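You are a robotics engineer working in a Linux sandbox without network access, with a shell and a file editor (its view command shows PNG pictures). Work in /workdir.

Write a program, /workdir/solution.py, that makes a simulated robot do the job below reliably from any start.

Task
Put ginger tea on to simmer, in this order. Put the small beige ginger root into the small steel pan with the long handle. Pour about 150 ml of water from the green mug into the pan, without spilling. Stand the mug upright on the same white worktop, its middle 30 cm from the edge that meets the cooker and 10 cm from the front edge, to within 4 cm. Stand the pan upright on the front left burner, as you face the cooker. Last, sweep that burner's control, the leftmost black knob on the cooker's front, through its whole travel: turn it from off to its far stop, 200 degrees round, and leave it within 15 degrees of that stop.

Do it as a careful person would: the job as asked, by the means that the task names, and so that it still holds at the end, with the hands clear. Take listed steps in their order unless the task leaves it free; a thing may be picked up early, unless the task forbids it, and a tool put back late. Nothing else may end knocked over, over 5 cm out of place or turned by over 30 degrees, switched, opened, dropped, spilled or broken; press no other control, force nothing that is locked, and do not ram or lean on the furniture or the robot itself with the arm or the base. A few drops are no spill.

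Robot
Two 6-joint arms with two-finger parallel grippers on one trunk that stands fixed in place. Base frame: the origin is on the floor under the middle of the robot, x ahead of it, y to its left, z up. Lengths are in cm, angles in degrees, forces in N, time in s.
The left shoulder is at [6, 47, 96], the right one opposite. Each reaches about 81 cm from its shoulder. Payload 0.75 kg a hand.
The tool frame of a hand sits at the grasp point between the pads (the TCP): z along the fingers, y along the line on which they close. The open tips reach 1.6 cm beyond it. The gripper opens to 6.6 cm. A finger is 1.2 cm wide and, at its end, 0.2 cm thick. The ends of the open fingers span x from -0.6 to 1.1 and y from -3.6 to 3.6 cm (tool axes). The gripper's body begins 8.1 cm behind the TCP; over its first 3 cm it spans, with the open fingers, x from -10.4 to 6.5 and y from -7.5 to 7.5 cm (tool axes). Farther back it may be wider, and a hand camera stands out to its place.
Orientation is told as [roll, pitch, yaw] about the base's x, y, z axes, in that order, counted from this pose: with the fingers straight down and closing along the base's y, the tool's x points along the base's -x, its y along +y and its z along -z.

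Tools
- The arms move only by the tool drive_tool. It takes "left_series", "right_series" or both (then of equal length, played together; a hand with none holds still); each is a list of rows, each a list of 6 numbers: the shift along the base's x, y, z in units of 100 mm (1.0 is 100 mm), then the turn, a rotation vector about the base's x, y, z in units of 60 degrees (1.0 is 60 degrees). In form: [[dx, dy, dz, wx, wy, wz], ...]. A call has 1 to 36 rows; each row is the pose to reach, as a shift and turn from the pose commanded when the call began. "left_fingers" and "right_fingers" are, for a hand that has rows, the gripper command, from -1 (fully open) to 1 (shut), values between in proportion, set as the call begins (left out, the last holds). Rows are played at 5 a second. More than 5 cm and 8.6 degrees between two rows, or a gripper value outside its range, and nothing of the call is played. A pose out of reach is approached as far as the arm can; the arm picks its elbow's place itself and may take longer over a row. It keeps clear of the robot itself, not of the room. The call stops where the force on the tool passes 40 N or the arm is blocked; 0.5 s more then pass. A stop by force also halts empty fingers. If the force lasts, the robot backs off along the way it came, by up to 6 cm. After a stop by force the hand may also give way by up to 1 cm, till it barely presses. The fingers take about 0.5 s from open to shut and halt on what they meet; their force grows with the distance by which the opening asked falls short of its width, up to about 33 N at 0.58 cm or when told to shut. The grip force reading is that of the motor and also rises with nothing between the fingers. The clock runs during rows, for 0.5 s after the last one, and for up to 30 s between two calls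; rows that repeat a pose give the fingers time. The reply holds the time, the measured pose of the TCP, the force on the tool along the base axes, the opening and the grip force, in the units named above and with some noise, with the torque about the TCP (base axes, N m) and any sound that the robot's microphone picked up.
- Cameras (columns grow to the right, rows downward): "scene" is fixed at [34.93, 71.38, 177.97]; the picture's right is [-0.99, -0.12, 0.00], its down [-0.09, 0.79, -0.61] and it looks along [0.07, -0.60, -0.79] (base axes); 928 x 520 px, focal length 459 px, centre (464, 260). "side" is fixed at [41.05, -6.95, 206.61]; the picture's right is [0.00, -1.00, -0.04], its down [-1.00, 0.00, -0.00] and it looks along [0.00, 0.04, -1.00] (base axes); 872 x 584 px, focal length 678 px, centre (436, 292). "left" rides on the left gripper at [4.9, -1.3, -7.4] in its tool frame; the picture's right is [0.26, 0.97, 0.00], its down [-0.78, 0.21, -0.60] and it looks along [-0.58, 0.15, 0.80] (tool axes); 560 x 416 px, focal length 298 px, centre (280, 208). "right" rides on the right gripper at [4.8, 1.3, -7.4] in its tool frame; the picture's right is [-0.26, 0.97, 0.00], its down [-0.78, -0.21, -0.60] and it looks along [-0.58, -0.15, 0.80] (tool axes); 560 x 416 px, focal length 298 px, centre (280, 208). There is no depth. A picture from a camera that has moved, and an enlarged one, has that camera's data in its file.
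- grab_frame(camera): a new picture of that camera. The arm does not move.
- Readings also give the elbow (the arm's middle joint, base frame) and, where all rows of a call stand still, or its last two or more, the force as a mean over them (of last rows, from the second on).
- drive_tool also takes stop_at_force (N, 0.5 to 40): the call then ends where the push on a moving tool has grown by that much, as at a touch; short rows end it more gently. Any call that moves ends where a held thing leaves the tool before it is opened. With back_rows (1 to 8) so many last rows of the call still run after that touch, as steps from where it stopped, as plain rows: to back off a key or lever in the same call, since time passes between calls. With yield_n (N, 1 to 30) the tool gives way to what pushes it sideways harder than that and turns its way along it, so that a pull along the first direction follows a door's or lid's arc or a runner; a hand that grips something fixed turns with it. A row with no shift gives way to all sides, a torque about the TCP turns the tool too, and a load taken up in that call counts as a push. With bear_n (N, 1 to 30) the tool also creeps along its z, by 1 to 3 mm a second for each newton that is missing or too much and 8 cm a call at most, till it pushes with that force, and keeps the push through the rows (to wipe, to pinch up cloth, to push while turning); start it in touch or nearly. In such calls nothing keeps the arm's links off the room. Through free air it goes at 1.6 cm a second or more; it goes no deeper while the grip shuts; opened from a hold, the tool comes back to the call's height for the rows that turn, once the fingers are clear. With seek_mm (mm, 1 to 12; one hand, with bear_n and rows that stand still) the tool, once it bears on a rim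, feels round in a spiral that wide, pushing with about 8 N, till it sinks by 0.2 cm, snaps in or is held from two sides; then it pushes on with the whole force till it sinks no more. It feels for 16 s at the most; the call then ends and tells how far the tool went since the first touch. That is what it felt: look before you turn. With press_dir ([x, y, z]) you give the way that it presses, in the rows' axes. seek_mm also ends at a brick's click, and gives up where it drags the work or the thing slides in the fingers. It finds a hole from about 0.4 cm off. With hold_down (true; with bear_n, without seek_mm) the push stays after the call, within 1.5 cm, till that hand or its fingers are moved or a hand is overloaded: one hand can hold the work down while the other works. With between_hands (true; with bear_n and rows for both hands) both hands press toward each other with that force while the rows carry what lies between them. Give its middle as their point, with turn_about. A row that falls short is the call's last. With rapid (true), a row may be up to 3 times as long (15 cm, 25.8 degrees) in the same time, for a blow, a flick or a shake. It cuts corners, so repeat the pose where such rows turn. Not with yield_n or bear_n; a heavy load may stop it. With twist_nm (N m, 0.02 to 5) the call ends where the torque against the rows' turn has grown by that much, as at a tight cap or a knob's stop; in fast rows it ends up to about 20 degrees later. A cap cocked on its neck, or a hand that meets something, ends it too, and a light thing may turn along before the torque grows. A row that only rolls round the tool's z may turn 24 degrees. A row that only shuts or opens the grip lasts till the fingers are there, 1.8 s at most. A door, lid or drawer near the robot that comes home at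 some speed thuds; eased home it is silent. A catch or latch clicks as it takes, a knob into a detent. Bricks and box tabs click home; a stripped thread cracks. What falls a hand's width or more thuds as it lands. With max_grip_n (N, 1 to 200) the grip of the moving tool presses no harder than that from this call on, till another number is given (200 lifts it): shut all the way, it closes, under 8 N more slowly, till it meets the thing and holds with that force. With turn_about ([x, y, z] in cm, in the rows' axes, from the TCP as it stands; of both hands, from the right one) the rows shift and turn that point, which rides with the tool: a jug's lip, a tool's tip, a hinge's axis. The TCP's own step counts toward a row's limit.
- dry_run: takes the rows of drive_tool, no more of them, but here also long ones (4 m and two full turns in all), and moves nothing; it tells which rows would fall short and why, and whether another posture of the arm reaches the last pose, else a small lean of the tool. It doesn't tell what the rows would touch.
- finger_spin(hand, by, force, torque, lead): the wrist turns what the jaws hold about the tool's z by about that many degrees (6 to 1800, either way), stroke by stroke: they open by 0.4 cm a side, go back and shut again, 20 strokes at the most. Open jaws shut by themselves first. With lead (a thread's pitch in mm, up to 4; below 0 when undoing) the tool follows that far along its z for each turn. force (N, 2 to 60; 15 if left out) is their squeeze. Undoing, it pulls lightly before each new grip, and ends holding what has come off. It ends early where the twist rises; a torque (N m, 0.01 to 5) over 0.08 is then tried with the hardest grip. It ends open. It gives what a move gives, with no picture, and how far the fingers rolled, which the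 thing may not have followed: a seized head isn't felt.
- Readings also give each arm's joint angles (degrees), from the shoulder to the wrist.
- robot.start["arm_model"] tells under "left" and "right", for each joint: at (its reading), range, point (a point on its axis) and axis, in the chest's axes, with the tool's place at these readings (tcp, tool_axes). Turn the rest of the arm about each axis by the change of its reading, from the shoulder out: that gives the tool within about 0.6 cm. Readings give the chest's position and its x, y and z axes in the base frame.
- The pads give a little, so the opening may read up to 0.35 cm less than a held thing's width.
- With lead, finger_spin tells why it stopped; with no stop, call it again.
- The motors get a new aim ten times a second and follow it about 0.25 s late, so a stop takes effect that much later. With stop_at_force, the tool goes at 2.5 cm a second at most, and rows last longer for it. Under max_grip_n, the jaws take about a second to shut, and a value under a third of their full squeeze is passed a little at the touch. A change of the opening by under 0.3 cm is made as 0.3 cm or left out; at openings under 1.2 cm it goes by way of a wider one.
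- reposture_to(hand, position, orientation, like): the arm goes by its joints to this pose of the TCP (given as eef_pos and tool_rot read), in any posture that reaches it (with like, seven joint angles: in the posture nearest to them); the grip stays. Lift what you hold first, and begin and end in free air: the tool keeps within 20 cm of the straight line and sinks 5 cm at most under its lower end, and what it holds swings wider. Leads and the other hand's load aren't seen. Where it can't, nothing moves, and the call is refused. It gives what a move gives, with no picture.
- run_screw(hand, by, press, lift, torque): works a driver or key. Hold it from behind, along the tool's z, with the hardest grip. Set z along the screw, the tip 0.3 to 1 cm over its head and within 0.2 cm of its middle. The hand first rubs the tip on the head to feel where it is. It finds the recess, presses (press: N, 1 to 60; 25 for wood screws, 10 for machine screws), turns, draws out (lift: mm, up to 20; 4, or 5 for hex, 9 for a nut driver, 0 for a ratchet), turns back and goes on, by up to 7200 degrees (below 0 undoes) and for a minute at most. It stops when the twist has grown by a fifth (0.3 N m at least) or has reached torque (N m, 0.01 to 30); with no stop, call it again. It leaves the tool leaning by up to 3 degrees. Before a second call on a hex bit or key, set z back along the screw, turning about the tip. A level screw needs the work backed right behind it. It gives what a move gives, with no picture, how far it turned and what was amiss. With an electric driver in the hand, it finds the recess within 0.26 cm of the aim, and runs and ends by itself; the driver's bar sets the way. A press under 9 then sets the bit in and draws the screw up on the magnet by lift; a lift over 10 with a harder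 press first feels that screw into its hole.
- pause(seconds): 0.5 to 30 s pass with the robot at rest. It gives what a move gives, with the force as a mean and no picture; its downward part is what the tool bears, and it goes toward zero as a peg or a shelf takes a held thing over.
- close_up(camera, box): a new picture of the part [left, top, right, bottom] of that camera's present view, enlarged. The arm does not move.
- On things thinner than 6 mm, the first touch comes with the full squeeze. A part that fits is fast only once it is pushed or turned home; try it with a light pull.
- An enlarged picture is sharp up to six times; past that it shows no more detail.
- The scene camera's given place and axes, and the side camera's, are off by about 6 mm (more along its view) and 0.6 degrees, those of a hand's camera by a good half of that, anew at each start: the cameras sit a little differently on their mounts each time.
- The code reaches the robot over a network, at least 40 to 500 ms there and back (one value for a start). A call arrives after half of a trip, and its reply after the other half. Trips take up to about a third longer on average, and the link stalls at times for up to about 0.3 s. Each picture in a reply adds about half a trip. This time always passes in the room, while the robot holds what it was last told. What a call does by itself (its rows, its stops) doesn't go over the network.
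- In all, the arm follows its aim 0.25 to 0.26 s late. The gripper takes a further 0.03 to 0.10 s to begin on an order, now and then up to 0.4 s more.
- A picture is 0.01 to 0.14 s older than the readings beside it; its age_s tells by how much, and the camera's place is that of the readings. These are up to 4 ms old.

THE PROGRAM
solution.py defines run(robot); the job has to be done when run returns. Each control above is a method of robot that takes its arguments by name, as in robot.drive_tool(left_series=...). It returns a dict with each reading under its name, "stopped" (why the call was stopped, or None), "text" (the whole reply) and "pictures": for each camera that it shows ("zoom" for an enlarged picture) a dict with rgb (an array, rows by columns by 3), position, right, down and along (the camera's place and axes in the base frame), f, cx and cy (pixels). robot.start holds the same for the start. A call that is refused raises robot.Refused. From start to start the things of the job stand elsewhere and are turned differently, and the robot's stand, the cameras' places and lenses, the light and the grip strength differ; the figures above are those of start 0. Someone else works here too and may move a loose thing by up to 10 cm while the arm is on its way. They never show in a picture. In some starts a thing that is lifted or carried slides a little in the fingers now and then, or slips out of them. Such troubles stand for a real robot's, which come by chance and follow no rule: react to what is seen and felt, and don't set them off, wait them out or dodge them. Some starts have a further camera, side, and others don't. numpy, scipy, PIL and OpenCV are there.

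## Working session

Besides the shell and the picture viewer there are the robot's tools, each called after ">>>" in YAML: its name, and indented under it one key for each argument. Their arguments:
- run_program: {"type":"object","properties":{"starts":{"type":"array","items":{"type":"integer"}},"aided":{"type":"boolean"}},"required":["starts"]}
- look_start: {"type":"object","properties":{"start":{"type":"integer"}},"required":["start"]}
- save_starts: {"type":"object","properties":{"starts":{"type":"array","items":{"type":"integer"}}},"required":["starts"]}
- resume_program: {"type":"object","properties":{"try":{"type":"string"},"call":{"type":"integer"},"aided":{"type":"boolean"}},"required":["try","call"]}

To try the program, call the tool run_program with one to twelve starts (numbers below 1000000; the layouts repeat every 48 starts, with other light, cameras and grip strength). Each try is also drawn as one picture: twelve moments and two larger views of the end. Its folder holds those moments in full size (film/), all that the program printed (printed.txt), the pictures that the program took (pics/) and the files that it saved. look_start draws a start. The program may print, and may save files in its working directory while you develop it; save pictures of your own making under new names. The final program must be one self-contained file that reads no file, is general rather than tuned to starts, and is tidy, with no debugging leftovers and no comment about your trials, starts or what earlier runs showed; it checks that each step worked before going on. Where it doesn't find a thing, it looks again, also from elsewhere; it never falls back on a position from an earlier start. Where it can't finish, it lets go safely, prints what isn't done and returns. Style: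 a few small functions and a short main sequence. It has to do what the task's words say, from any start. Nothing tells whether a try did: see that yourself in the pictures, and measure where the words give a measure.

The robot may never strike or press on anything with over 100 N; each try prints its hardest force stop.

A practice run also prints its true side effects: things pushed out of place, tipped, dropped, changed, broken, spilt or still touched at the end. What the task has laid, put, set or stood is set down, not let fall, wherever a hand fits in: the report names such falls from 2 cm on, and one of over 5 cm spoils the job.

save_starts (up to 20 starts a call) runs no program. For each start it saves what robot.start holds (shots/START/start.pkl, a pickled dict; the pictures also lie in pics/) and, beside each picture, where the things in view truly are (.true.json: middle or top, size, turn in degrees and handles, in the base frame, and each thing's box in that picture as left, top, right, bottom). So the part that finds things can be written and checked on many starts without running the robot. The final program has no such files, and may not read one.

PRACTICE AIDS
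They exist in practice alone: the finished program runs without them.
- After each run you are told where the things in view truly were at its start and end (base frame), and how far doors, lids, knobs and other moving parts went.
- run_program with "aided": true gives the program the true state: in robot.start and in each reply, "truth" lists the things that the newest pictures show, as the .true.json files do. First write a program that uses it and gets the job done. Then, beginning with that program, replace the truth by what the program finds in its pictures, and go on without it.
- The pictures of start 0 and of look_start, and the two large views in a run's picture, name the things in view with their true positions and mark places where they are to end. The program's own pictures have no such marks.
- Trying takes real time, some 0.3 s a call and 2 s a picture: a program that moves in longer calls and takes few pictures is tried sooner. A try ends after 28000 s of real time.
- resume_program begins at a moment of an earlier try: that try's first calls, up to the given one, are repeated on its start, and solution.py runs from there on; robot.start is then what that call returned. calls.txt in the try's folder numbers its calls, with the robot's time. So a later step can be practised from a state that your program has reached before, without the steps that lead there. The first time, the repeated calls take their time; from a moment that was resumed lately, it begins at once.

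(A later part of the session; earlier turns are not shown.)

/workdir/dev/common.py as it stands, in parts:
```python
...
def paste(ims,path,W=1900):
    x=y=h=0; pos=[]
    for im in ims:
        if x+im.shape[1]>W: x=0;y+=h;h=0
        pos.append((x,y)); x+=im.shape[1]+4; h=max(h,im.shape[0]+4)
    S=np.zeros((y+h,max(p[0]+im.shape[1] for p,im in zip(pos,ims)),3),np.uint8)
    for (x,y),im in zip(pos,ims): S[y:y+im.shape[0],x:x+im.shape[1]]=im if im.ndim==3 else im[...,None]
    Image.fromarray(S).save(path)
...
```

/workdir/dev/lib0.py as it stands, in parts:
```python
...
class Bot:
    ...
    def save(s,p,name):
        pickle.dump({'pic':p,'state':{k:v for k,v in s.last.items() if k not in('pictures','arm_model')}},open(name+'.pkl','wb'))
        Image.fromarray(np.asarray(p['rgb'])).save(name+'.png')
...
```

View /workdir/runs/100_start33644/film.png

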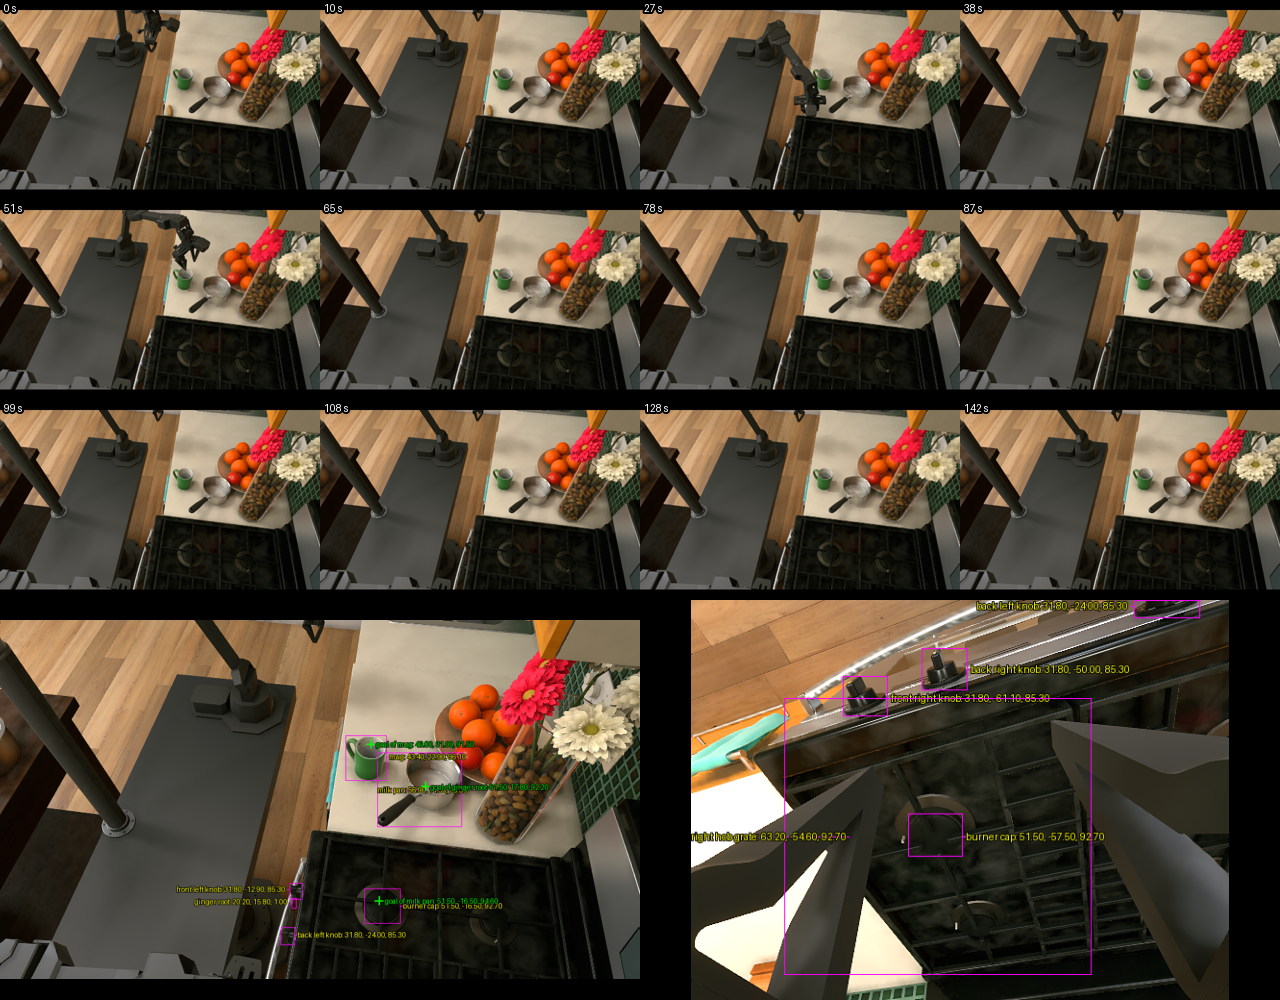

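```bash
cd /workdir && for f in runs/*/printed.txt; do n=$(grep -c -E "isn't between the fingers|held thing left" $f); if [ $n -gt 0 ]; then echo "$f: $(grep -E "isn't between the fingers|held thing left" $f | cut -c1-90 | tr '\n' '|')"; fi; done
```

```text
runs/013_start6/printed.txt: turned 40 t 54.0 r [ 26.98 -32.39  84.69] [-49.8 -28.4  31.9] F [ 2.  5. -3.] w 3.72 14.7 |
runs/022_start6/printed.txt:     raise Setback(f"the {name} isn't between the fingers")|<run_path>.Setback: the ginger isn't between the fingers|
runs/027_start21/printed.txt: Setback: the pan isn't between the fingers|
runs/031_start7/printed.txt: STOP stopped in row 3 (right hand): the held thing left the tool; the commanded |
runs/044_start3/printed.txt: STOP stopped in row 4 (left hand): the held thing left the tool; the commanded p|Setback: the ginger isn't between the fingers|
runs/045_start21/printed.txt: STOP stopped in row 3 (right hand): the held thing left the tool; the commanded |
runs/045_start6/printed.txt: STOP stopped in row 6 (right hand): the held thing left the tool; the commanded |STOP stopped in row 12 (right hand): the held thing left the tool; the commanded|STOP stopped in row 5 (right hand): the held thing left the tool; the commanded |STOP stopped in row 5 (right hand): the held thing left the tool; the commanded |
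runs/045_start8/printed.txt: STOP stopped in row 13 (right hand): the held thing left the tool; the commanded|STOP stopped in row 4 (right hand): the held thing left the tool; the commanded |STOP stopped in row 10 (right hand): the held thing left the tool; the commanded|STOP stopped in row 17 (right hand): the held thing left the tool; the commanded|STOP stopped in row 10 (right hand): the held thing left the tool; the commanded|STOP stopped in row 7 (right hand): the held thing left the tool; the commanded |STOP stopped in row 14 (right hand): the held thing left the tool; the commanded|STOP stopped in row 3 (right hand): the held thing left the tool; the commanded |STOP stopped in row 10 (right hand): the held thing left the tool; the commanded|STOP stopped in row 10 (right hand): the held thing left the tool; the commanded|STOP stopped in row 3 (right hand): the held thing left the tool; the commanded |STOP stopped in row 12 (right hand): the held thing left the tool; the commanded|STOP stopped in row 1 (right hand): the held thing left the tool; the commanded |STOP stopped in row 7 (right hand): the held thing left the tool; the commanded |STOP stopped in row 8 (right hand): the held thing left the tool; the commanded |STOP stopped in row 7 (right hand): the held thing left the tool; the commanded |STOP stopped in row 7 (right hand): the held thing left the tool; the commanded |STOP stopped in row 10 (right hand): the held thing left the tool; the commanded|
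runs/046_start10/printed.txt: STOP stopped in row 15 (right hand): the held thing left the tool; the commanded|STOP stopped in row 12 (right hand): the held thing left the tool; the commanded|STOP stopped in row 9 (right hand): the held thing left the tool; the commanded |
runs/046_start17/printed.txt: STOP stopped in row 10 (right hand): the held thing left the tool; the commanded|STOP stopped in row 3 (right hand): the held thing left the tool; the commanded |
runs/046_start24/printed.txt: STOP stopped in row 9 (right hand): the held thing left the tool; the commanded |
runs/046_start27/printed.txt: Setback: the pan isn't between the fingers|STOP stopped in row 7 (right hand): the held thing left the tool; the commanded |Setback: the pan isn't between the fingers|Setback: the pan isn't between the fingers|
runs/046_start29/printed.txt: STOP stopped in row 6 (left hand): the held thing left the tool; the commanded p|Setback: the ginger isn't between the fingers|
runs/048_start17/printed.txt: STOP stopped in row 3 (right hand): the held thing left the tool; the commanded |STOP stopped in row 3 (right hand): the held thing left the tool; the commanded |
runs/049_start59/printed.txt: STOP stopped in row 6 (left hand): the held thing left the tool; the commanded p|Setback: the ginger isn't between the fingers|
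runs/049_start68/printed.txt: STOP stopped in row 6 (left hand): the held thing left the tool; the commanded p|Setback: the ginger isn't between the fingers|
runs/049_start73/printed.txt: STOP stopped in row 4 (right hand): the held thing left the tool; the commanded |STOP stopped in row 3 (right hand): the held thing left the tool; the commanded |
runs/049_start78/printed.txt: STOP stopped in row 5 (right hand): the held thing left the tool; the commanded |STOP stopped in row 7 (right hand): the held thing left the tool; the commanded |
runs/049_start84/printed.txt: STOP stopped in row 12 (right hand): the held thing left the tool; the commanded|STOP stopped in row 7 (right hand): the held thing left the tool; the commanded |
runs/049_start85/printed.txt: STOP stopped in row 5 (right hand): the held thing left the tool; the commanded |STOP stopped in row 3 (right hand): the held thing left the tool; the commanded |STOP stopped in row 3 (right hand): the held thing left the tool; the commanded |
runs/049_start86/printed.txt: Setback: the mug isn't between the fingers|
runs/058_start104/printed.txt: STOP stopped in row 3 (right hand): the held thing left the tool; the commanded |STOP stopped in row 7 (right hand): the held thing left the tool; the commanded |STOP stopped in row 3 (right hand): the held thing left the tool; the commanded |
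runs/058_start109/printed.txt: STOP stopped in row 5 (right hand): the held thing left the tool; the commanded |STOP stopped in row 8 (right hand): the held thing left the tool; the commanded |STOP stopped in row 10 (right hand): the held thing left the tool; the commanded|
runs/058_start114/printed.txt: STOP stopped in row 12 (right hand): the held thing left the tool; the commanded|STOP stopped in row 3 (right hand): the held thing left the tool; the commanded |STOP stopped in row 6 (right hand): the held thing left the tool; the commanded |
runs/058_start119/printed.txt: STOP stopped in row 6 (left hand): the held thing left the tool; the commanded p|Setback: the ginger isn't between the fingers|Setback: the ginger isn't between the fingers|STOP stopped in row 9 (right hand): the held thing left the tool; the commanded |
runs/058_start121/printed.txt: Setback: the ginger isn't between the fingers|Setback: the ginger isn't between the fingers|STOP stopped in row 8 (left hand): the held thing left the tool; the commanded p|Setback: the ginger isn't between the fingers|STOP stopped in row 3 (right hand): the held thing left the tool; the commanded |STOP stopped in row 3 (right hand): the held thing left the tool; the commanded |
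runs/058_start133/printed.txt: STOP stopped in row 6 (right hand): the held thing left the tool; the commanded |STOP stopped in row 5 (right hand): the held thing left the tool; the commanded |
runs/058_start135/printed.txt: STOP stopped in row 4 (right hand): the held thing left the tool; the commanded |
runs/058_start139/printed.txt: STOP stopped in row 12 (right hand): the held thing left the tool; the commanded|
runs/058_start143/printed.txt: STOP stopped in row 8 (right hand): the held thing left the tool; the commanded |STOP stopped in row 4 (right hand): the held thing left the tool; the commanded |STOP stopped in row 4 (right hand): the held thing left the tool; the commanded |
runs/058_start98/printed.txt: STOP stopped in row 5 (right hand): the held thing left the tool; the commanded |
runs/067_start145/printed.txt: STOP stopped in row 3 (right hand): the held thing left the tool; the commanded |
runs/067_start166/printed.txt: STOP stopped in row 12 (right hand): the held thing left the tool; the commanded|
runs/075_start150/printed.txt: Setback: the pan isn't between the fingers|
runs/075_start169/printed.txt: STOP stopped in row 4 (right hand): the held thing left the tool; the commanded |
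runs/076_start166/printed.txt: STOP stopped in row 4 (right hand): the held thing left the tool; the commanded |
runs/076_start23/printed.txt: STOP stopped in row 3 (right hand): the held thing left the tool; the commanded |STOP stopped in row 3 (right hand): the held thing left the tool; the commanded |
runs/080_start0/printed.txt: STOP stopped in row 3 (right hand): the held thing left the tool; the commanded |
runs/080_start2/printed.txt: STOP stopped in row 2 (right hand): the held thing left the tool; the commanded |
runs/082_start4815/printed.txt: STOP stopped in row 6 (right hand): the held thing left the tool; the commanded |STOP stopped in row 8 (right hand): the held thing left the tool; the commanded |
runs/082_start4816/printed.txt: STOP stopped in row 6 (left hand): the held thing left the tool; the commanded p|Setback: the ginger isn't between the fingers|STOP stopped in row 4 (right hand): the held thing left the tool; the commanded |
runs/082_start4819/printed.txt: STOP stopped in row 8 (right hand): the held thing left the tool; the commanded |
runs/082_start4821/printed.txt: STOP stopped in row 8 (right hand): the held thing left the tool; the commanded |
runs/082_start4828/printed.txt: STOP stopped in row 4 (right hand): the held thing left the tool; the commanded |STOP stopped in row 5 (right hand): the held thing left the tool; the commanded |
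runs/082_start4833/printed.txt: STOP stopped in row 3 (right hand): the held thing left the tool; the commanded |STOP stopped in row 3 (right hand): the held thing left the tool; the commanded |
runs/082_start4834/printed.txt: STOP stopped in row 7 (right hand): the held thing left the tool; the commanded |STOP stopped in row 8 (right hand): the held thing left the tool; the commanded |
runs/083_start4821/printed.txt: STOP stopped in row 3 (right hand): the held thing left the tool; the commanded |
runs/083_start4833/printed.txt: STOP stopped in row 10 (right hand): the held thing left the tool; the commanded|STOP stopped in row 3 (right hand): the held thing left the tool; the commanded |
runs/085_start9608/printed.txt: STOP stopped in row 12 (right hand): the held thing left the tool; the commanded|STOP stopped in row 3 (right hand): the held thing left the tool; the commanded |
runs/085_start9624/printed.txt: STOP stopped in row 7 (right hand): the held thing left the tool; the commanded |
runs/085_start9625/printed.txt: STOP stopped in row 6 (right hand): the held thing left the tool; the commanded |
runs/085_start9629/printed.txt: STOP stopped in row 12 (right hand): the held thing left the tool; the commanded|
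runs/085_start9630/printed.txt: STOP stopped in row 12 (right hand): the held thing left the tool; the commanded|STOP stopped in row 8 (right hand): the held thing left the tool; the commanded |
runs/085_start9636/printed.txt: STOP stopped in row 3 (right hand): the held thing left the tool; the commanded |
runs/085_start9641/printed.txt: STOP stopped in row 10 (right hand): the held thing left the tool; the commanded|Setback: the pan isn't between the fingers|
runs/085_start9642/printed.txt: STOP stopped in row 12 (right hand): the held thing left the tool; the commanded|STOP stopped in row 12 (right hand): the held thing left the tool; the commanded|
runs/085_start9646/printed.txt: STOP stopped in row 3 (right hand): the held thing left the tool; the commanded |STOP stopped in row 6 (right hand): the held thing left the tool; the commanded |STOP stopped in row 12 (right hand): the held thing left the tool; the commanded|STOP stopped in row 4 (right hand): the held thing left the tool; the commanded |
runs/088_start14401/printed.txt: STOP stopped in row 3 (right hand): the held thing left the tool; the commanded |
runs/088_start14403/printed.txt: STOP stopped in row 3 (right hand): the held thing left the tool; the commanded |STOP stopped in row 5 (right hand): the held thing left the tool; the commanded |
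runs/088_start14406/printed.txt: STOP stopped in row 5 (left hand): the held thing left the tool; the commanded p|Setback: the ginger isn't between the fingers|STOP stopped in row 3 (right hand): the held thing left the tool; the commanded |
runs/088_start14422/printed.txt: STOP stopped in row 4 (right hand): the held thing left the tool; the commanded |
runs/088_start14427/printed.txt: STOP stopped in row 5 (right hand): the held thing left the tool; the commanded |STOP stopped in row 7 (right hand): the held thing left the tool; the commanded |STOP stopped in row 12 (right hand): the held thing left the tool; the commanded|
runs/094_start24006/printed.txt: Setback: the mug isn't between the fingers|
runs/095_start24027/printed.txt: STOP stopped in row 4 (right hand): the held thing left the tool; the commanded |STOP stopped in row 9 (right hand): the held thing left the tool; the commanded |STOP stopped in row 3 (right hand): the held thing left the tool; the commanded |
runs/096_start14427/printed.txt: STOP stopped in row 7 (right hand): the held thing left the tool; the commanded |STOP stopped in row 11 (right hand): the held thing left the tool; the commanded|STOP stopped in row 6 (right hand): the held thing left the tool; the commanded |
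runs/096_start24009/printed.txt: STOP stopped in row 12 (right hand): the held thing left the tool; the commanded|STOP stopped in row 2 (right hand): the held thing left the tool; the commanded |
runs/096_start24027/printed.txt: STOP stopped in row 6 (right hand): the held thing left the tool; the commanded |STOP stopped in row 4 (right hand): the held thing left the tool; the commanded |STOP stopped in row 11 (right hand): the held thing left the tool; the commanded|STOP stopped in row 5 (right hand): the held thing left the tool; the commanded |STOP stopped in row 4 (right hand): the held thing left the tool; the commanded |STOP stopped in row 4 (right hand): the held thing left the tool; the commanded |
runs/096_start24046/printed.txt: STOP stopped in row 4 (right hand): the held thing left the tool; the commanded |
runs/096_start4815/printed.txt: STOP stopped in row 3 (right hand): the held thing left the tool; the commanded |STOP stopped in row 9 (right hand): the held thing left the tool; the commanded |STOP stopped in row 6 (right hand): the held thing left the tool; the commanded |STOP stopped in row 4 (right hand): the held thing left the tool; the commanded |
runs/097_start14427/printed.txt: STOP stopped in row 5 (right hand): the held thing left the tool; the commanded |STOP stopped in row 5 (right hand): the held thing left the tool; the commanded |
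runs/097_start24027/printed.txt: STOP stopped in row 11 (right hand): the held thing left the tool; the commanded|STOP stopped in row 6 (right hand): the held thing left the tool; the commanded |
runs/099_start33612/printed.txt: Setback: the pan isn't between the fingers|
runs/099_start33636/printed.txt: Setback: the ginger isn't between the fingers|
runs/099_start33644/printed.txt: Setback: the ginger isn't between the fingers|Setback: the ginger isn't between the fingers|
runs/100_start33644/printed.txt: STOP stopped in row 7 (left hand): the held thing left the tool; the commanded p|Setback: the ginger isn't between the fingers|
```

```bash
cd /workdir && grep -h -E "^gripped" runs/0[6-9]*/log.txt runs/100*/log.txt | awk '{print $NF}' | sort -n | uniq -c | tr '\n' ';'; echo; grep -E "^(near|at ginger|touched|gripped|release|STOP|Setback)" runs/100_start33636/log.txt runs/100_start33612/log.txt | cut -c1-200; cat src/f_kitchen.py; grep -n -i "ginger" src/c_models.py
```

```text
      1 2.2;      1 2.23;      1 2.29;      1 2.3;      1 2.32;      2 2.35;      2 2.36;      2 2.37;      3 2.38;      1 2.39;      2 2.4;      2 2.41;      1 2.42;      2 2.43;      2 2.44;      1 2.45;      3 2.46;      2 2.48;      2 2.49;      2 2.5;      1 2.51;      4 2.52;      6 2.53;      2 2.54;      5 2.55;      7 2.56;      3 2.57;      3 2.58;      1 2.59;      2 2.6;      2 2.61;      1 2.62;      1 2.63;      1 2.64;      2 2.65;      1 2.81;      1 3.09;
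runs/100_start33636/log.txt:near [43.72 -0.96 92.03 85.04] 0.62 [-1.72 -1.3  -5.03]
runs/100_start33636/log.txt:at ginger [ 0.03  0.02 -0.28] [ 8.2 -7.3  5.9] [-0.41 -0.   -0.91]
runs/100_start33636/log.txt:touched [-0.09 -0.03 -1.05] [ 8.4 -7.7  6.3]
runs/100_start33636/log.txt:gripped [-0.09 -0.08 -1.12] 2.56
runs/100_start33636/log.txt:release [0.  0.  6.1] [ 0.01 -0.11 -0.03] dip 40
runs/100_start33636/log.txt:near [ 50.01  12.3   91.98 149.3   -0.07   0.03] 0.64 [-1.49  1.46 -4.77]
runs/100_start33636/log.txt:near [ 50.07  12.47  91.95 149.36  -0.12   0.02] 0.51 [-1.96  1.56 -4.42]
runs/100_start33636/log.txt:near t 238.2 r [ 52.25 -11.94 101.99] [ 62.1   0.1 -35.7] F [-14.  -6.   0.] w 6.59 0.1 q [30. 16.  0. 97. 73. 22.  6.] 
runs/100_start33612/log.txt:near [33.94  7.33 91.75 80.79] 0.64 [0.45 0.76 0.11]
runs/100_start33612/log.txt:at ginger [-0.18 -0.03  0.15] [ 3.5 -2.6  6.5] [-0.17  0.   -0.98]
runs/100_start33612/log.txt:touched [-0.2   0.01 -0.44] [ 2.7 -2.9  7.4]
runs/100_start33612/log.txt:gripped [-0.23 -0.04 -0.48] 2.61
runs/100_start33612/log.txt:release [0.   0.   2.63] [ 0.15 -0.3   1.26] dip 68
runs/100_start33612/log.txt:near [ 40.48  22.76  90.88 149.87  -0.02  -0.01] 0.58 [ 0.27 -1.25  0.16]
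runs/100_start33612/log.txt:near [ 40.44  22.68  90.87 149.94  -0.11   0.02] 0.58 [ 0.3  -1.44 -0.5 ]
runs/100_start33612/log.txt:near t 195.7 r [ 39.8   -0.34 102.53] [ 62.4  -4.5 -38.6] F [-3. -3.  2.] w 6.6 0.1 q [ 56.  13.   0. 101. -59.   8. 147.] 


class Kitchen:
    """The hands, the fixed cameras, where the things were last seen, and the worktop's corner at the cooker."""

    def __init__(self, robot):
        readings = dict(robot.start)
        self.left, self.right = Hand(robot, "left", readings), Hand(robot, "right", readings)
        self.cameras = [name for name in ("scene", "side") if name in robot.start["pictures"]]
        self.corner = self.burner = None
        self.poses = {}
        self.water_to_keep = None

    def fixed_views(self, place, radius):
        """Each fixed camera's enlarged picture of what lies round a place."""
        for camera in self.cameras:
            whole = View(self.left.call("grab_frame", camera=camera)["pictures"][camera])
            view = View(self.left.call("close_up", camera=camera, box=whole.box(place, radius))["pictures"]["zoom"])
            view.rotate(squaring_turn(whole, 0.5), view.eye)
            yield view

    def hand_views(self, places):
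        """Pictures from the left hand, which looks at each of these places in turn."""
        for place in places:
            self.left.hover(place, 26, 75)
            yield self.left.look()

    def find(self, view, thing, near, reach, near_by=False):
        """The pose of a thing on the worktop, within reach (x, y) of a pose, or None.

        The right hand sees the pan at a flat angle, where the arm's error in height matters much.
        """
        shifts = grid((*reach, 3 * (near_by and thing is PAN)), (1.15 * thing.margin, 1.15 * thing.margin, 1))
        x, y, _ = (near[:3] + shifts - self.corner).T
        shifts = shifts[(x > 0) & (y > 0) & (x < (37 if thing.name == "pan" else 27))]
        return find(view.without_cooker(self.corner) if thing is PAN else view, thing, near, shifts, near_by)

    def park(self):
        self.right.park()
        self.left.park()

    def survey(self):
        """Finds the worktop's corner, which counts once a near look shows it where another picture did."""
        self.park()
        ahead = np.array([48.0, 8, WORKTOP_Z])
        spots = [ahead + [-8, y, 0] for y in (-5, -17, 7)]
        for guess in map(find_corner, chain(self.fixed_views(ahead, 50), self.hand_views(spots))):
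            if guess is not None:
                self.corner = find_corner(next(self.hand_views([guess + [4, 8, 0]])))
                print('corner', [(p[:2], round(float(s), 2)) for n, p, s in LOG[-2:]], turn_of(self.left.skew))  #dbg
                if self.corner is not None and norm(self.corner - guess) < 4:
                    return self.locate(GINGER, MUG, PAN)
        raise Setback("the worktop's corner wasn't found")

    def locate(self, *things):
        """Seeks things all over the worktop, from one viewpoint after another."""
        self.park()
        middle = np.r_[self.corner + [18, 22, 0], 0]
        spots = [self.corner + [x, y, 0] for x, y in ((12, 20), (22, 12), (12, 35))]
        for view in chain(self.fixed_views(middle[:3], 30), self.hand_views(spots)):
            found = {thing.name: self.find(view, thing, middle, (18, 22)) for thing in things}
            print('locate', [(n, p[:4], round(float(s), 2)) for n, p, s in LOG[-len(things):]])  #dbg
            self.poses.update({name: pose for name, pose in found.items() if pose is not None})
            things = [thing for thing in things if found[thing.name] is None]
            if not things:
                return
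        raise Setback(f"the {things[0].name} wasn't found")

    def on_worktop(self, thing):
        return self.poses[thing.name][1] > self.corner[1]

    def inspect(self, hand, thing, go_and_look):
        """Takes a near look at a thing, following it if it has been moved. Gives its pose and the view."""
        for _ in range(LOOKS):
            expected = self.poses[thing.name]
            view = go_and_look(expected)
            seen = self.find(view, thing, expected, (11, 11), near_by=True)
            print('inspect', LOG[-1][0], LOG[-1][1][:4], round(LOG[-1][2], 2), turn_of(hand.skew))  #dbg
            if seen is None:
                if not hand.load:
                    self.locate(PAN if thing is BOWL else thing)
            elif norm(seen[:2] - expected[:2]) > 3:
                self.poses[thing.name] = np.r_[seen[:2], expected[2], seen[3:]]
            else:
                self.poses[thing.name] = seen
                return seen, view
        raise Setback(f"the {thing.name} doesn't show from near by")

    def look_down(self, hand, thing, spot, distance, dip, aside=0.12):
        """Inspects a thing from above, aiming at a spot given in its own frame, each time from farther off."""
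        distances = iter(distance + 2 * np.arange(LOOKS))

        def go_and_look(pose):
            hand.hover(placed(spot, pose), next(distances), dip, aside)
            return hand.hide_load(hand.look())
        return self.inspect(hand, thing, go_and_look)

    def overlook_pan(self):
        def go_and_look(pose):
            self.right.overlook(pose[:3] + 12 * Z, 34)
            return self.right.look()
        self.inspect(self.right, PAN, go_and_look)

    def obstacles(self, *things):
        return cKDTree(np.vstack([placed(thing.cloud, self.poses[thing.name]) for thing in things]))
77:def ginger_model(eye):
132:GINGER_CLOUD = np.vstack([block((-3.3, 3.3), (-0.7, 0.7), (0.7, 1.6)), block((-2, 2), (-1.4, 1.4), (0, 2.2))])
```

```bash
cd /workdir && for r in 044_start3 046_start29 049_start59 049_start68 058_start119 058_start121 082_start4816 088_start14406; do echo "== $r"; cat runs/$r/log.txt 2>/dev/null | grep -E "^(corner|near \[|gripped|STOP.*left hand|Setback: the ginger|inspect ginger|at ginger)" | grep -v " 149\.\| 150\.\| 151\.\| 148\." | cut -c1-130 | head -20; done
```

```text
== 044_start3
inspect ginger [ 39.44  11.93  91.58 104.18] 0.64 [-0.92 -0.64 -1.51]
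near [ 39.32  11.7   91.72 103.08] 0.6 [-0.86 -0.71 -1.31]
at ginger [ 0.05 -0.01 -0.04] [ 0.6 -1.6  6.4]
gripped [ 0.04 -0.02 -0.3 ] 2.38
STOP stopped in row 4 (left hand): the held thing left the tool; the commanded p
Setback: the ginger isn't between the fingers
inspect ginger [39.83 10.59 91.73 95.09] 0.62 [-0.67 -0.61 -1.48]
near [39.76 10.61 92.14 92.77] 0.42 [-1.37 -0.01 -1.41]
at ginger [-0.09 -0.16  0.09] [ 1.7 -1.4  6.6]
gripped [-0.08 -0.11 -0.1 ] 2.4
== 046_start29
inspect ginger [37.69 11.08 91.52 97.83] 0.66 [-1.34 -1.09 -0.55]
near [37.62 11.11 91.63 96.91] 0.61 [-1.95  0.12 -0.58]
at ginger [-0.11  0.02 -0.02] [ 3.1 -3.6  6.7]
gripped [-0.18 -0.03 -0.26] 2.43
STOP stopped in row 6 (left hand): the held thing left the tool; the commanded p
Setback: the ginger isn't between the fingers
inspect ginger [38.31 10.98 90.87 87.08] 0.41 [-1.61 -0.98 -0.63]
near [37.88 11.12 91.31 85.91] 0.51 [-1.76  1.08 -0.54]
at ginger [-0.12 -0.16 -0.  ] [ 3.  -2.3  5.8]
gripped [-0.16 -0.23 -0.14] 2.17
== 049_start59
inspect ginger [34.5   7.98 91.43 88.83] 0.65 [-2.27 -0.86  1.49]
near [34.47  7.7  91.5  88.14] 0.62 [-2.48  0.77  1.43]
at ginger [-0.06 -0.03 -0.24] [ 2.2 -3.5  5.2]
gripped [-0.05 -0.02 -0.37] 2.38
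STOP stopped in row 6 (left hand): the held thing left the tool; the commanded p
Setback: the ginger isn't between the fingers
inspect ginger [34.37  8.5  91.56 90.9 ] 0.62 [-2.27 -0.69  1.4 ]
near [34.37  8.26 91.68 88.88] 0.57 [-2.41  1.07  1.61]
at ginger [-0.09 -0.07 -0.01] [ 2.2 -1.6  6.7]
gripped [-0.1  -0.08 -0.12] 2.38
== 049_start68
inspect ginger [39.54 11.34 91.17 97.16] 0.65 [ 0.28  0.6  -0.54]
near [39.27 11.23 90.91 96.24] 0.63 [ 0.6   0.42 -0.83]
at ginger [-0.05  0.05  0.2 ] [ 4.4 -4.1 13.7]
gripped [-0.29 -0.02  0.18] 2.34
STOP stopped in row 6 (left hand): the held thing left the tool; the commanded p
Setback: the ginger isn't between the fingers
inspect ginger [39.16 11.32 91.28 95.59] 0.62 [ 0.26  0.78 -0.48]
near [38.99 11.16 91.21 93.44] 0.6 [ 0.57  0.16 -0.64]
at ginger [ 0.02 -0.06 -0.  ] [ 1.7 -1.3  6.7]
gripped [ 0.06 -0.06 -0.05] 2.37
== 058_start119
corner [(array([30.85,  6.06]), 0.96), (array([31.65,  6.04]), 0.88)] [ 3.85  0.55 -0.03]
inspect ginger [ 33.35  16.41  91.79 113.17] 0.64 [ 3.82  0.39 -1.41]
near [ 33.17  16.44  91.61 112.2 ] 0.61 [ 3.22 -2.95 -2.48]
at ginger [-0.03 -0.13 -0.09] [-2.7  1.3  2.1]
gripped [-0.02 -0.06 -0.2 ] 2.52
STOP stopped in row 6 (left hand): the held thing left the tool; the commanded p
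Setback: the ginger isn't between the fingers
inspect ginger [ 32.88  16.81  91.93 105.83] 0.59 [ 3.85  0.43 -1.29]
near [ 32.78  16.86  91.7  103.14] 0.56 [ 2.8  -2.47 -2.24]
at ginger [ 0.08 -0.11  0.03] [ 0.8 -1.3  6. ]
gripped [ 0.02 -0.03 -0.07] 2.52
Setback: the ginger isn't between the fingers
inspect ginger [39.2   9.55 90.91 99.6 ] 0.6 [ 3.94  0.36 -1.1 ]
near [38.59  9.25 91.03 99.7 ] 0.61 [ 1.73 -1.32 -3.45]
at ginger [ 0.04 -0.12  0.05] [ 6.2 -5.9 12.9]
gripped [-0.06 -0.15 -0.12] 2.32
== 058_start121
corner [(array([41.3 , -8.73]), 0.96), (array([41.31, -8.96]), 0.91)] [ 0.37 -0.55  1.31]
inspect ginger [ 43.59   1.62  91.7  102.29] 0.64 [ 0.27 -0.52  1.35]
near [ 43.51   1.68  91.57 102.13] 0.64 [-0.06 -1.01  1.43]
at ginger [ 0.06 -0.08  0.15] [ 13.8 -18.4   1.4]
Setback: the ginger isn't between the fingers
inspect ginger [ 43.55   1.98  91.76 101.2 ] 0.65 [ 0.3  -0.59  1.46]
near [ 43.5    2.04  91.6  101.12] 0.62 [-0.06 -0.86  1.39]
at ginger [ 0.07 -0.05 -0.14] [  7.8 -11.5  -2.7]
Setback: the ginger isn't between the fingers
inspect ginger [ 43.54   3.28  91.91 106.32] 0.6 [ 0.33 -0.67  1.39]
near [ 43.52   3.3   91.7  106.06] 0.57 [ 0.   -1.23  1.36]
at ginger [-0.02  0.03  0.23] [-4.1  5.4  1.3]
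STOP stopped in row 8 (left hand): the held thing left the tool; the commanded p
Setback: the ginger isn't between the fingers
inspect ginger [ 43.66   3.82  91.92 108.13] 0.62 [ 0.31 -0.54  1.44]
near [ 43.6    3.93  91.75 107.31] 0.59 [-0.07 -0.99  1.57]
at ginger [-0.01 -0.02 -0.28] [ 3.  -5.2  5.2]
gripped [ 0.    0.02 -0.33] 2.43
== 082_start4816
corner [(array([32.03,  0.46]), 0.95), (array([31.7 ,  1.59]), 0.85)] [ 1.75 -0.92 -4.17]
inspect ginger [ 33.7    6.08  91.54 115.88] 0.63 [ 1.6  -1.15 -4.54]
near [ 33.66   5.94  91.5  115.51] 0.62 [ 1.52 -2.39 -4.95]
at ginger [ 0.1  -0.08  0.22] [ 2.5 -2.9  6.8] [-0.17 -0.   -0.98]
gripped [ 0.12 -0.12 -0.6 ] 2.5
inspect ginger [ 33.77   6.3   91.72 117.95] 0.57 [ 1.68 -1.28 -4.49]
near [ 33.76   6.19  91.74 117.33] 0.53 [ 1.68 -2.54 -4.96]
at ginger [-0.05 -0.   -0.37] [ 0.5 -1.4  2.7] [-0.17  0.   -0.98]
gripped [-0.06  0.08 -0.81] 2.56
STOP stopped in row 6 (left hand): the held thing left the tool; the commanded p
Setback: the ginger isn't between the fingers
inspect ginger [ 33.57   5.92  91.74 109.1 ] 0.59 [ 1.53 -1.2  -4.51]
near [ 33.56   5.82  91.76 107.79] 0.51 [ 1.28 -2.35 -4.86]
at ginger [-0.02 -0.1   0.  ] [ 2.3 -3.5  6.1] [-0.17 -0.   -0.98]
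gripped [-0.06 -0.08 -0.85] 2.53
== 088_start14406
corner [(array([ 30.97, -19.05]), 0.91), (array([ 31.47, -18.  ]), 0.98)] [-4.52 -1.68  1.69]
inspect ginger [35.11 -9.59 91.22 90.79] 0.67 [-4.58 -1.45  2.33]
near [35.14 -9.47 91.31 90.7 ] 0.63 [-4.56 -0.07  2.97]
at ginger [ 0.13 -0.12 -0.  ] [-4.4  8.3  1.4] [-0.4   0.21 -0.89]
gripped [ 0.06 -0.01 -0.21] 2.39
STOP stopped in row 5 (left hand): the held thing left the tool; the commanded p
Setback: the ginger isn't between the fingers
inspect ginger [ 33.74  -7.71  90.58 109.01] 0.6 [-4.76 -1.82  1.58]
near [ 33.52  -7.58  90.91 109.85] 0.54 [-4.81 -0.2   2.23]
at ginger [-0.02  0.08 -0.12] [-10.5  21.4  -5.9] [-0.29  0.21 -0.94]
gripped [-0.49 -0.18 -0.41] 2.81
```

```bash
cd /workdir && python3 -c "
from PIL import Image
W=Image.new('RGB',(560*3,416*2))
fs=['099_start33644/pics/017_left','099_start33644/pics/051_left','099_start33644/pics/087_left','099_start33644/pics/022_left','099_start33644/pics/057_left','099_start33644/pics/092_left']
for i,f in enumerate(fs):
    W.paste(Image.open('runs/'+f+'.png').convert('RGB'),((i%3)*560,(i//3)*416))
W.save('dev/a.png')
"; cat src/a_geom.py | sed -n 1,91p; sed -n 120,144p src/c_models.py
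```

```text
"""Ginger tea: ginger into the pan, water from the mug, mug aside, pan on the burner, knob round.

Lengths are in cm, angles in degrees, places in the robot's base frame.
"""
import copy
from collections import namedtuple
from itertools import chain, product

import cv2
import numpy as np
from scipy import ndimage
from scipy.spatial import ConvexHull, cKDTree
from scipy.spatial.transform import Rotation

X, Y, Z = np.eye(3)
FINGERS_DOWN = np.diag([-1.0, 1.0, -1.0])

SHOULDERS = {"left": np.array([6.0, 47.0, 96.0]), "right": np.array([6.0, -47.0, 96.0])}
UPPER_ARM, FOREARM, HAND_LENGTH, ELBOW_OFFSET = 30.6, 30.0, 20.0, 11.25
FULL_STRETCH = 58.5
CAMERA_PLACE = np.array([4.9, 0, -7.4])
JOINT_RANGE = np.array([(-175, 175), (-104, 70), (0, 0), (2, 178), (-175, 175), (-105, 126), (-175, 175)])

WORKTOP_Z, GRATE_Z, CLEAR_Z = 91.4, 94.6, 108.0
MUG_RADIUS, MUG_BORE, MUG_HEIGHT, MUG_DEPTH, EAR_COURSE = 3.87, 3.5, 9.5, 8.9, 162
MUG_FLOOR_LINE, REFRACTION = 9.22, 0.7
HOOKED_AXES, CARRYING_TIP = Rotation.from_rotvec([62, -95, -72], degrees=True).as_matrix(), 32
PAN_RADIUS, PAN_HEIGHT, HANDLE_COURSE = 6.8, 6.9, -125
DIAL_RADIUS, KNOB_TRAVEL = 3.1, 200
LOOKS = 5


# ---------------------------------------------------------------- geometry

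def norm(v):
    return np.linalg.norm(v, axis=-1)


def unit(v):
    v = np.asarray(v, float)
    return v / norm(v)[..., None]


def heading(angle):
    """Level unit vector(s) at this angle from the base's x axis."""
    a = np.radians(angle)
    return np.stack([np.cos(a), np.sin(a), np.zeros_like(a)], -1)


def bearing(v):
    return np.degrees(np.arctan2(v[1], v[0]))


def wrap(angle):
    return (angle + 180) % 360 - 180


def turn(vector):
    """Rotation matrix of a rotation vector."""
    return Rotation.from_rotvec(vector, degrees=True).as_matrix()


def turn_of(matrix):
    return Rotation.from_matrix(matrix).as_rotvec(degrees=True)


def angle_between(a, b):
    return np.degrees(np.arccos(np.clip(unit(a) @ unit(b), -1, 1)))


def swing_between(a, b):
    """The shortest rotation vector that turns one direction into another."""
    axis = np.cross(a, b)
    return axis / max(norm(axis), 1e-9) * angle_between(a, b)


def tool_axes(along, closing):
    z = unit(along)
    y = unit(closing - z * (closing @ z))
    return np.column_stack([np.cross(y, z), y, z])


def tipped_up(axes, angle):
    return turn(angle * unit(np.cross(axes[:, 2], Z))) @ axes


def aim(course, dip):
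    """Tool axes that point along a course, dipped below level, the jaws closing level."""
    d = np.radians(dip)
    return tool_axes(heading(course) * np.cos(d) - Z * np.sin(d), heading(course + 90))

    return np.vstack([ring + z * Z for z in np.arange(high, low - 0.1, -0.95)])


def hand_cloud(opening):
    """Points on the gripper, in its tool frame."""
    finger = np.vstack([block((-wide, wide + 0.2), (opening / 2, opening / 2 + thick), (z, z))
                        for z, wide, thick in resample([(1.6, 0.6, 0.2), (-2.4, 2, 1.8), (-6.4, 3, 2.7)], 9)])
    return np.vstack([finger, finger * [1, -1, 1], block((-3, 3), (-7.7, 7.7), (-11, -7.2)),
                      block((4, 6.5), (-2.4, 2.4), (-9.3, -6.8)), block((-10.4, -3), (-2.5, 2.5), (-14, -9)),
                      block((-3, 3), (-2.5, 2.5), (-20, -11))])


GINGER_CLOUD = np.vstack([block((-3.3, 3.3), (-0.7, 0.7), (0.7, 1.6)), block((-2, 2), (-1.4, 1.4), (0, 2.2))])
MUG_CLOUD = np.vstack([tube(MUG_RADIUS, 0, MUG_HEIGHT), *(MUG_EAR + [0.5, y, 0] for y in (-0.8, 0.8))])
PAN_CLOUD = np.vstack([tube(PAN_RADIUS, 0, PAN_HEIGHT), block((-1, 1), (-7.6, -7.6), (PAN_HEIGHT, PAN_HEIGHT)),
                       block((7, 9), (-1, 1), (6.2, 6.2)), *(PAN_GRIP[:, :3] + [0, y, 1] for y in (-1.2, 0, 1.2))])


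def placed(cloud, pose):
    return pose[:3] + cloud @ axes_of(pose).T


def clearance(cloud, obstacles):
    """The least distance, counted up to 2 cm, from a cloud of points to a tree of obstacles."""
    return min(obstacles.query(cloud, distance_upper_bound=2)[0].min(), 2)
```

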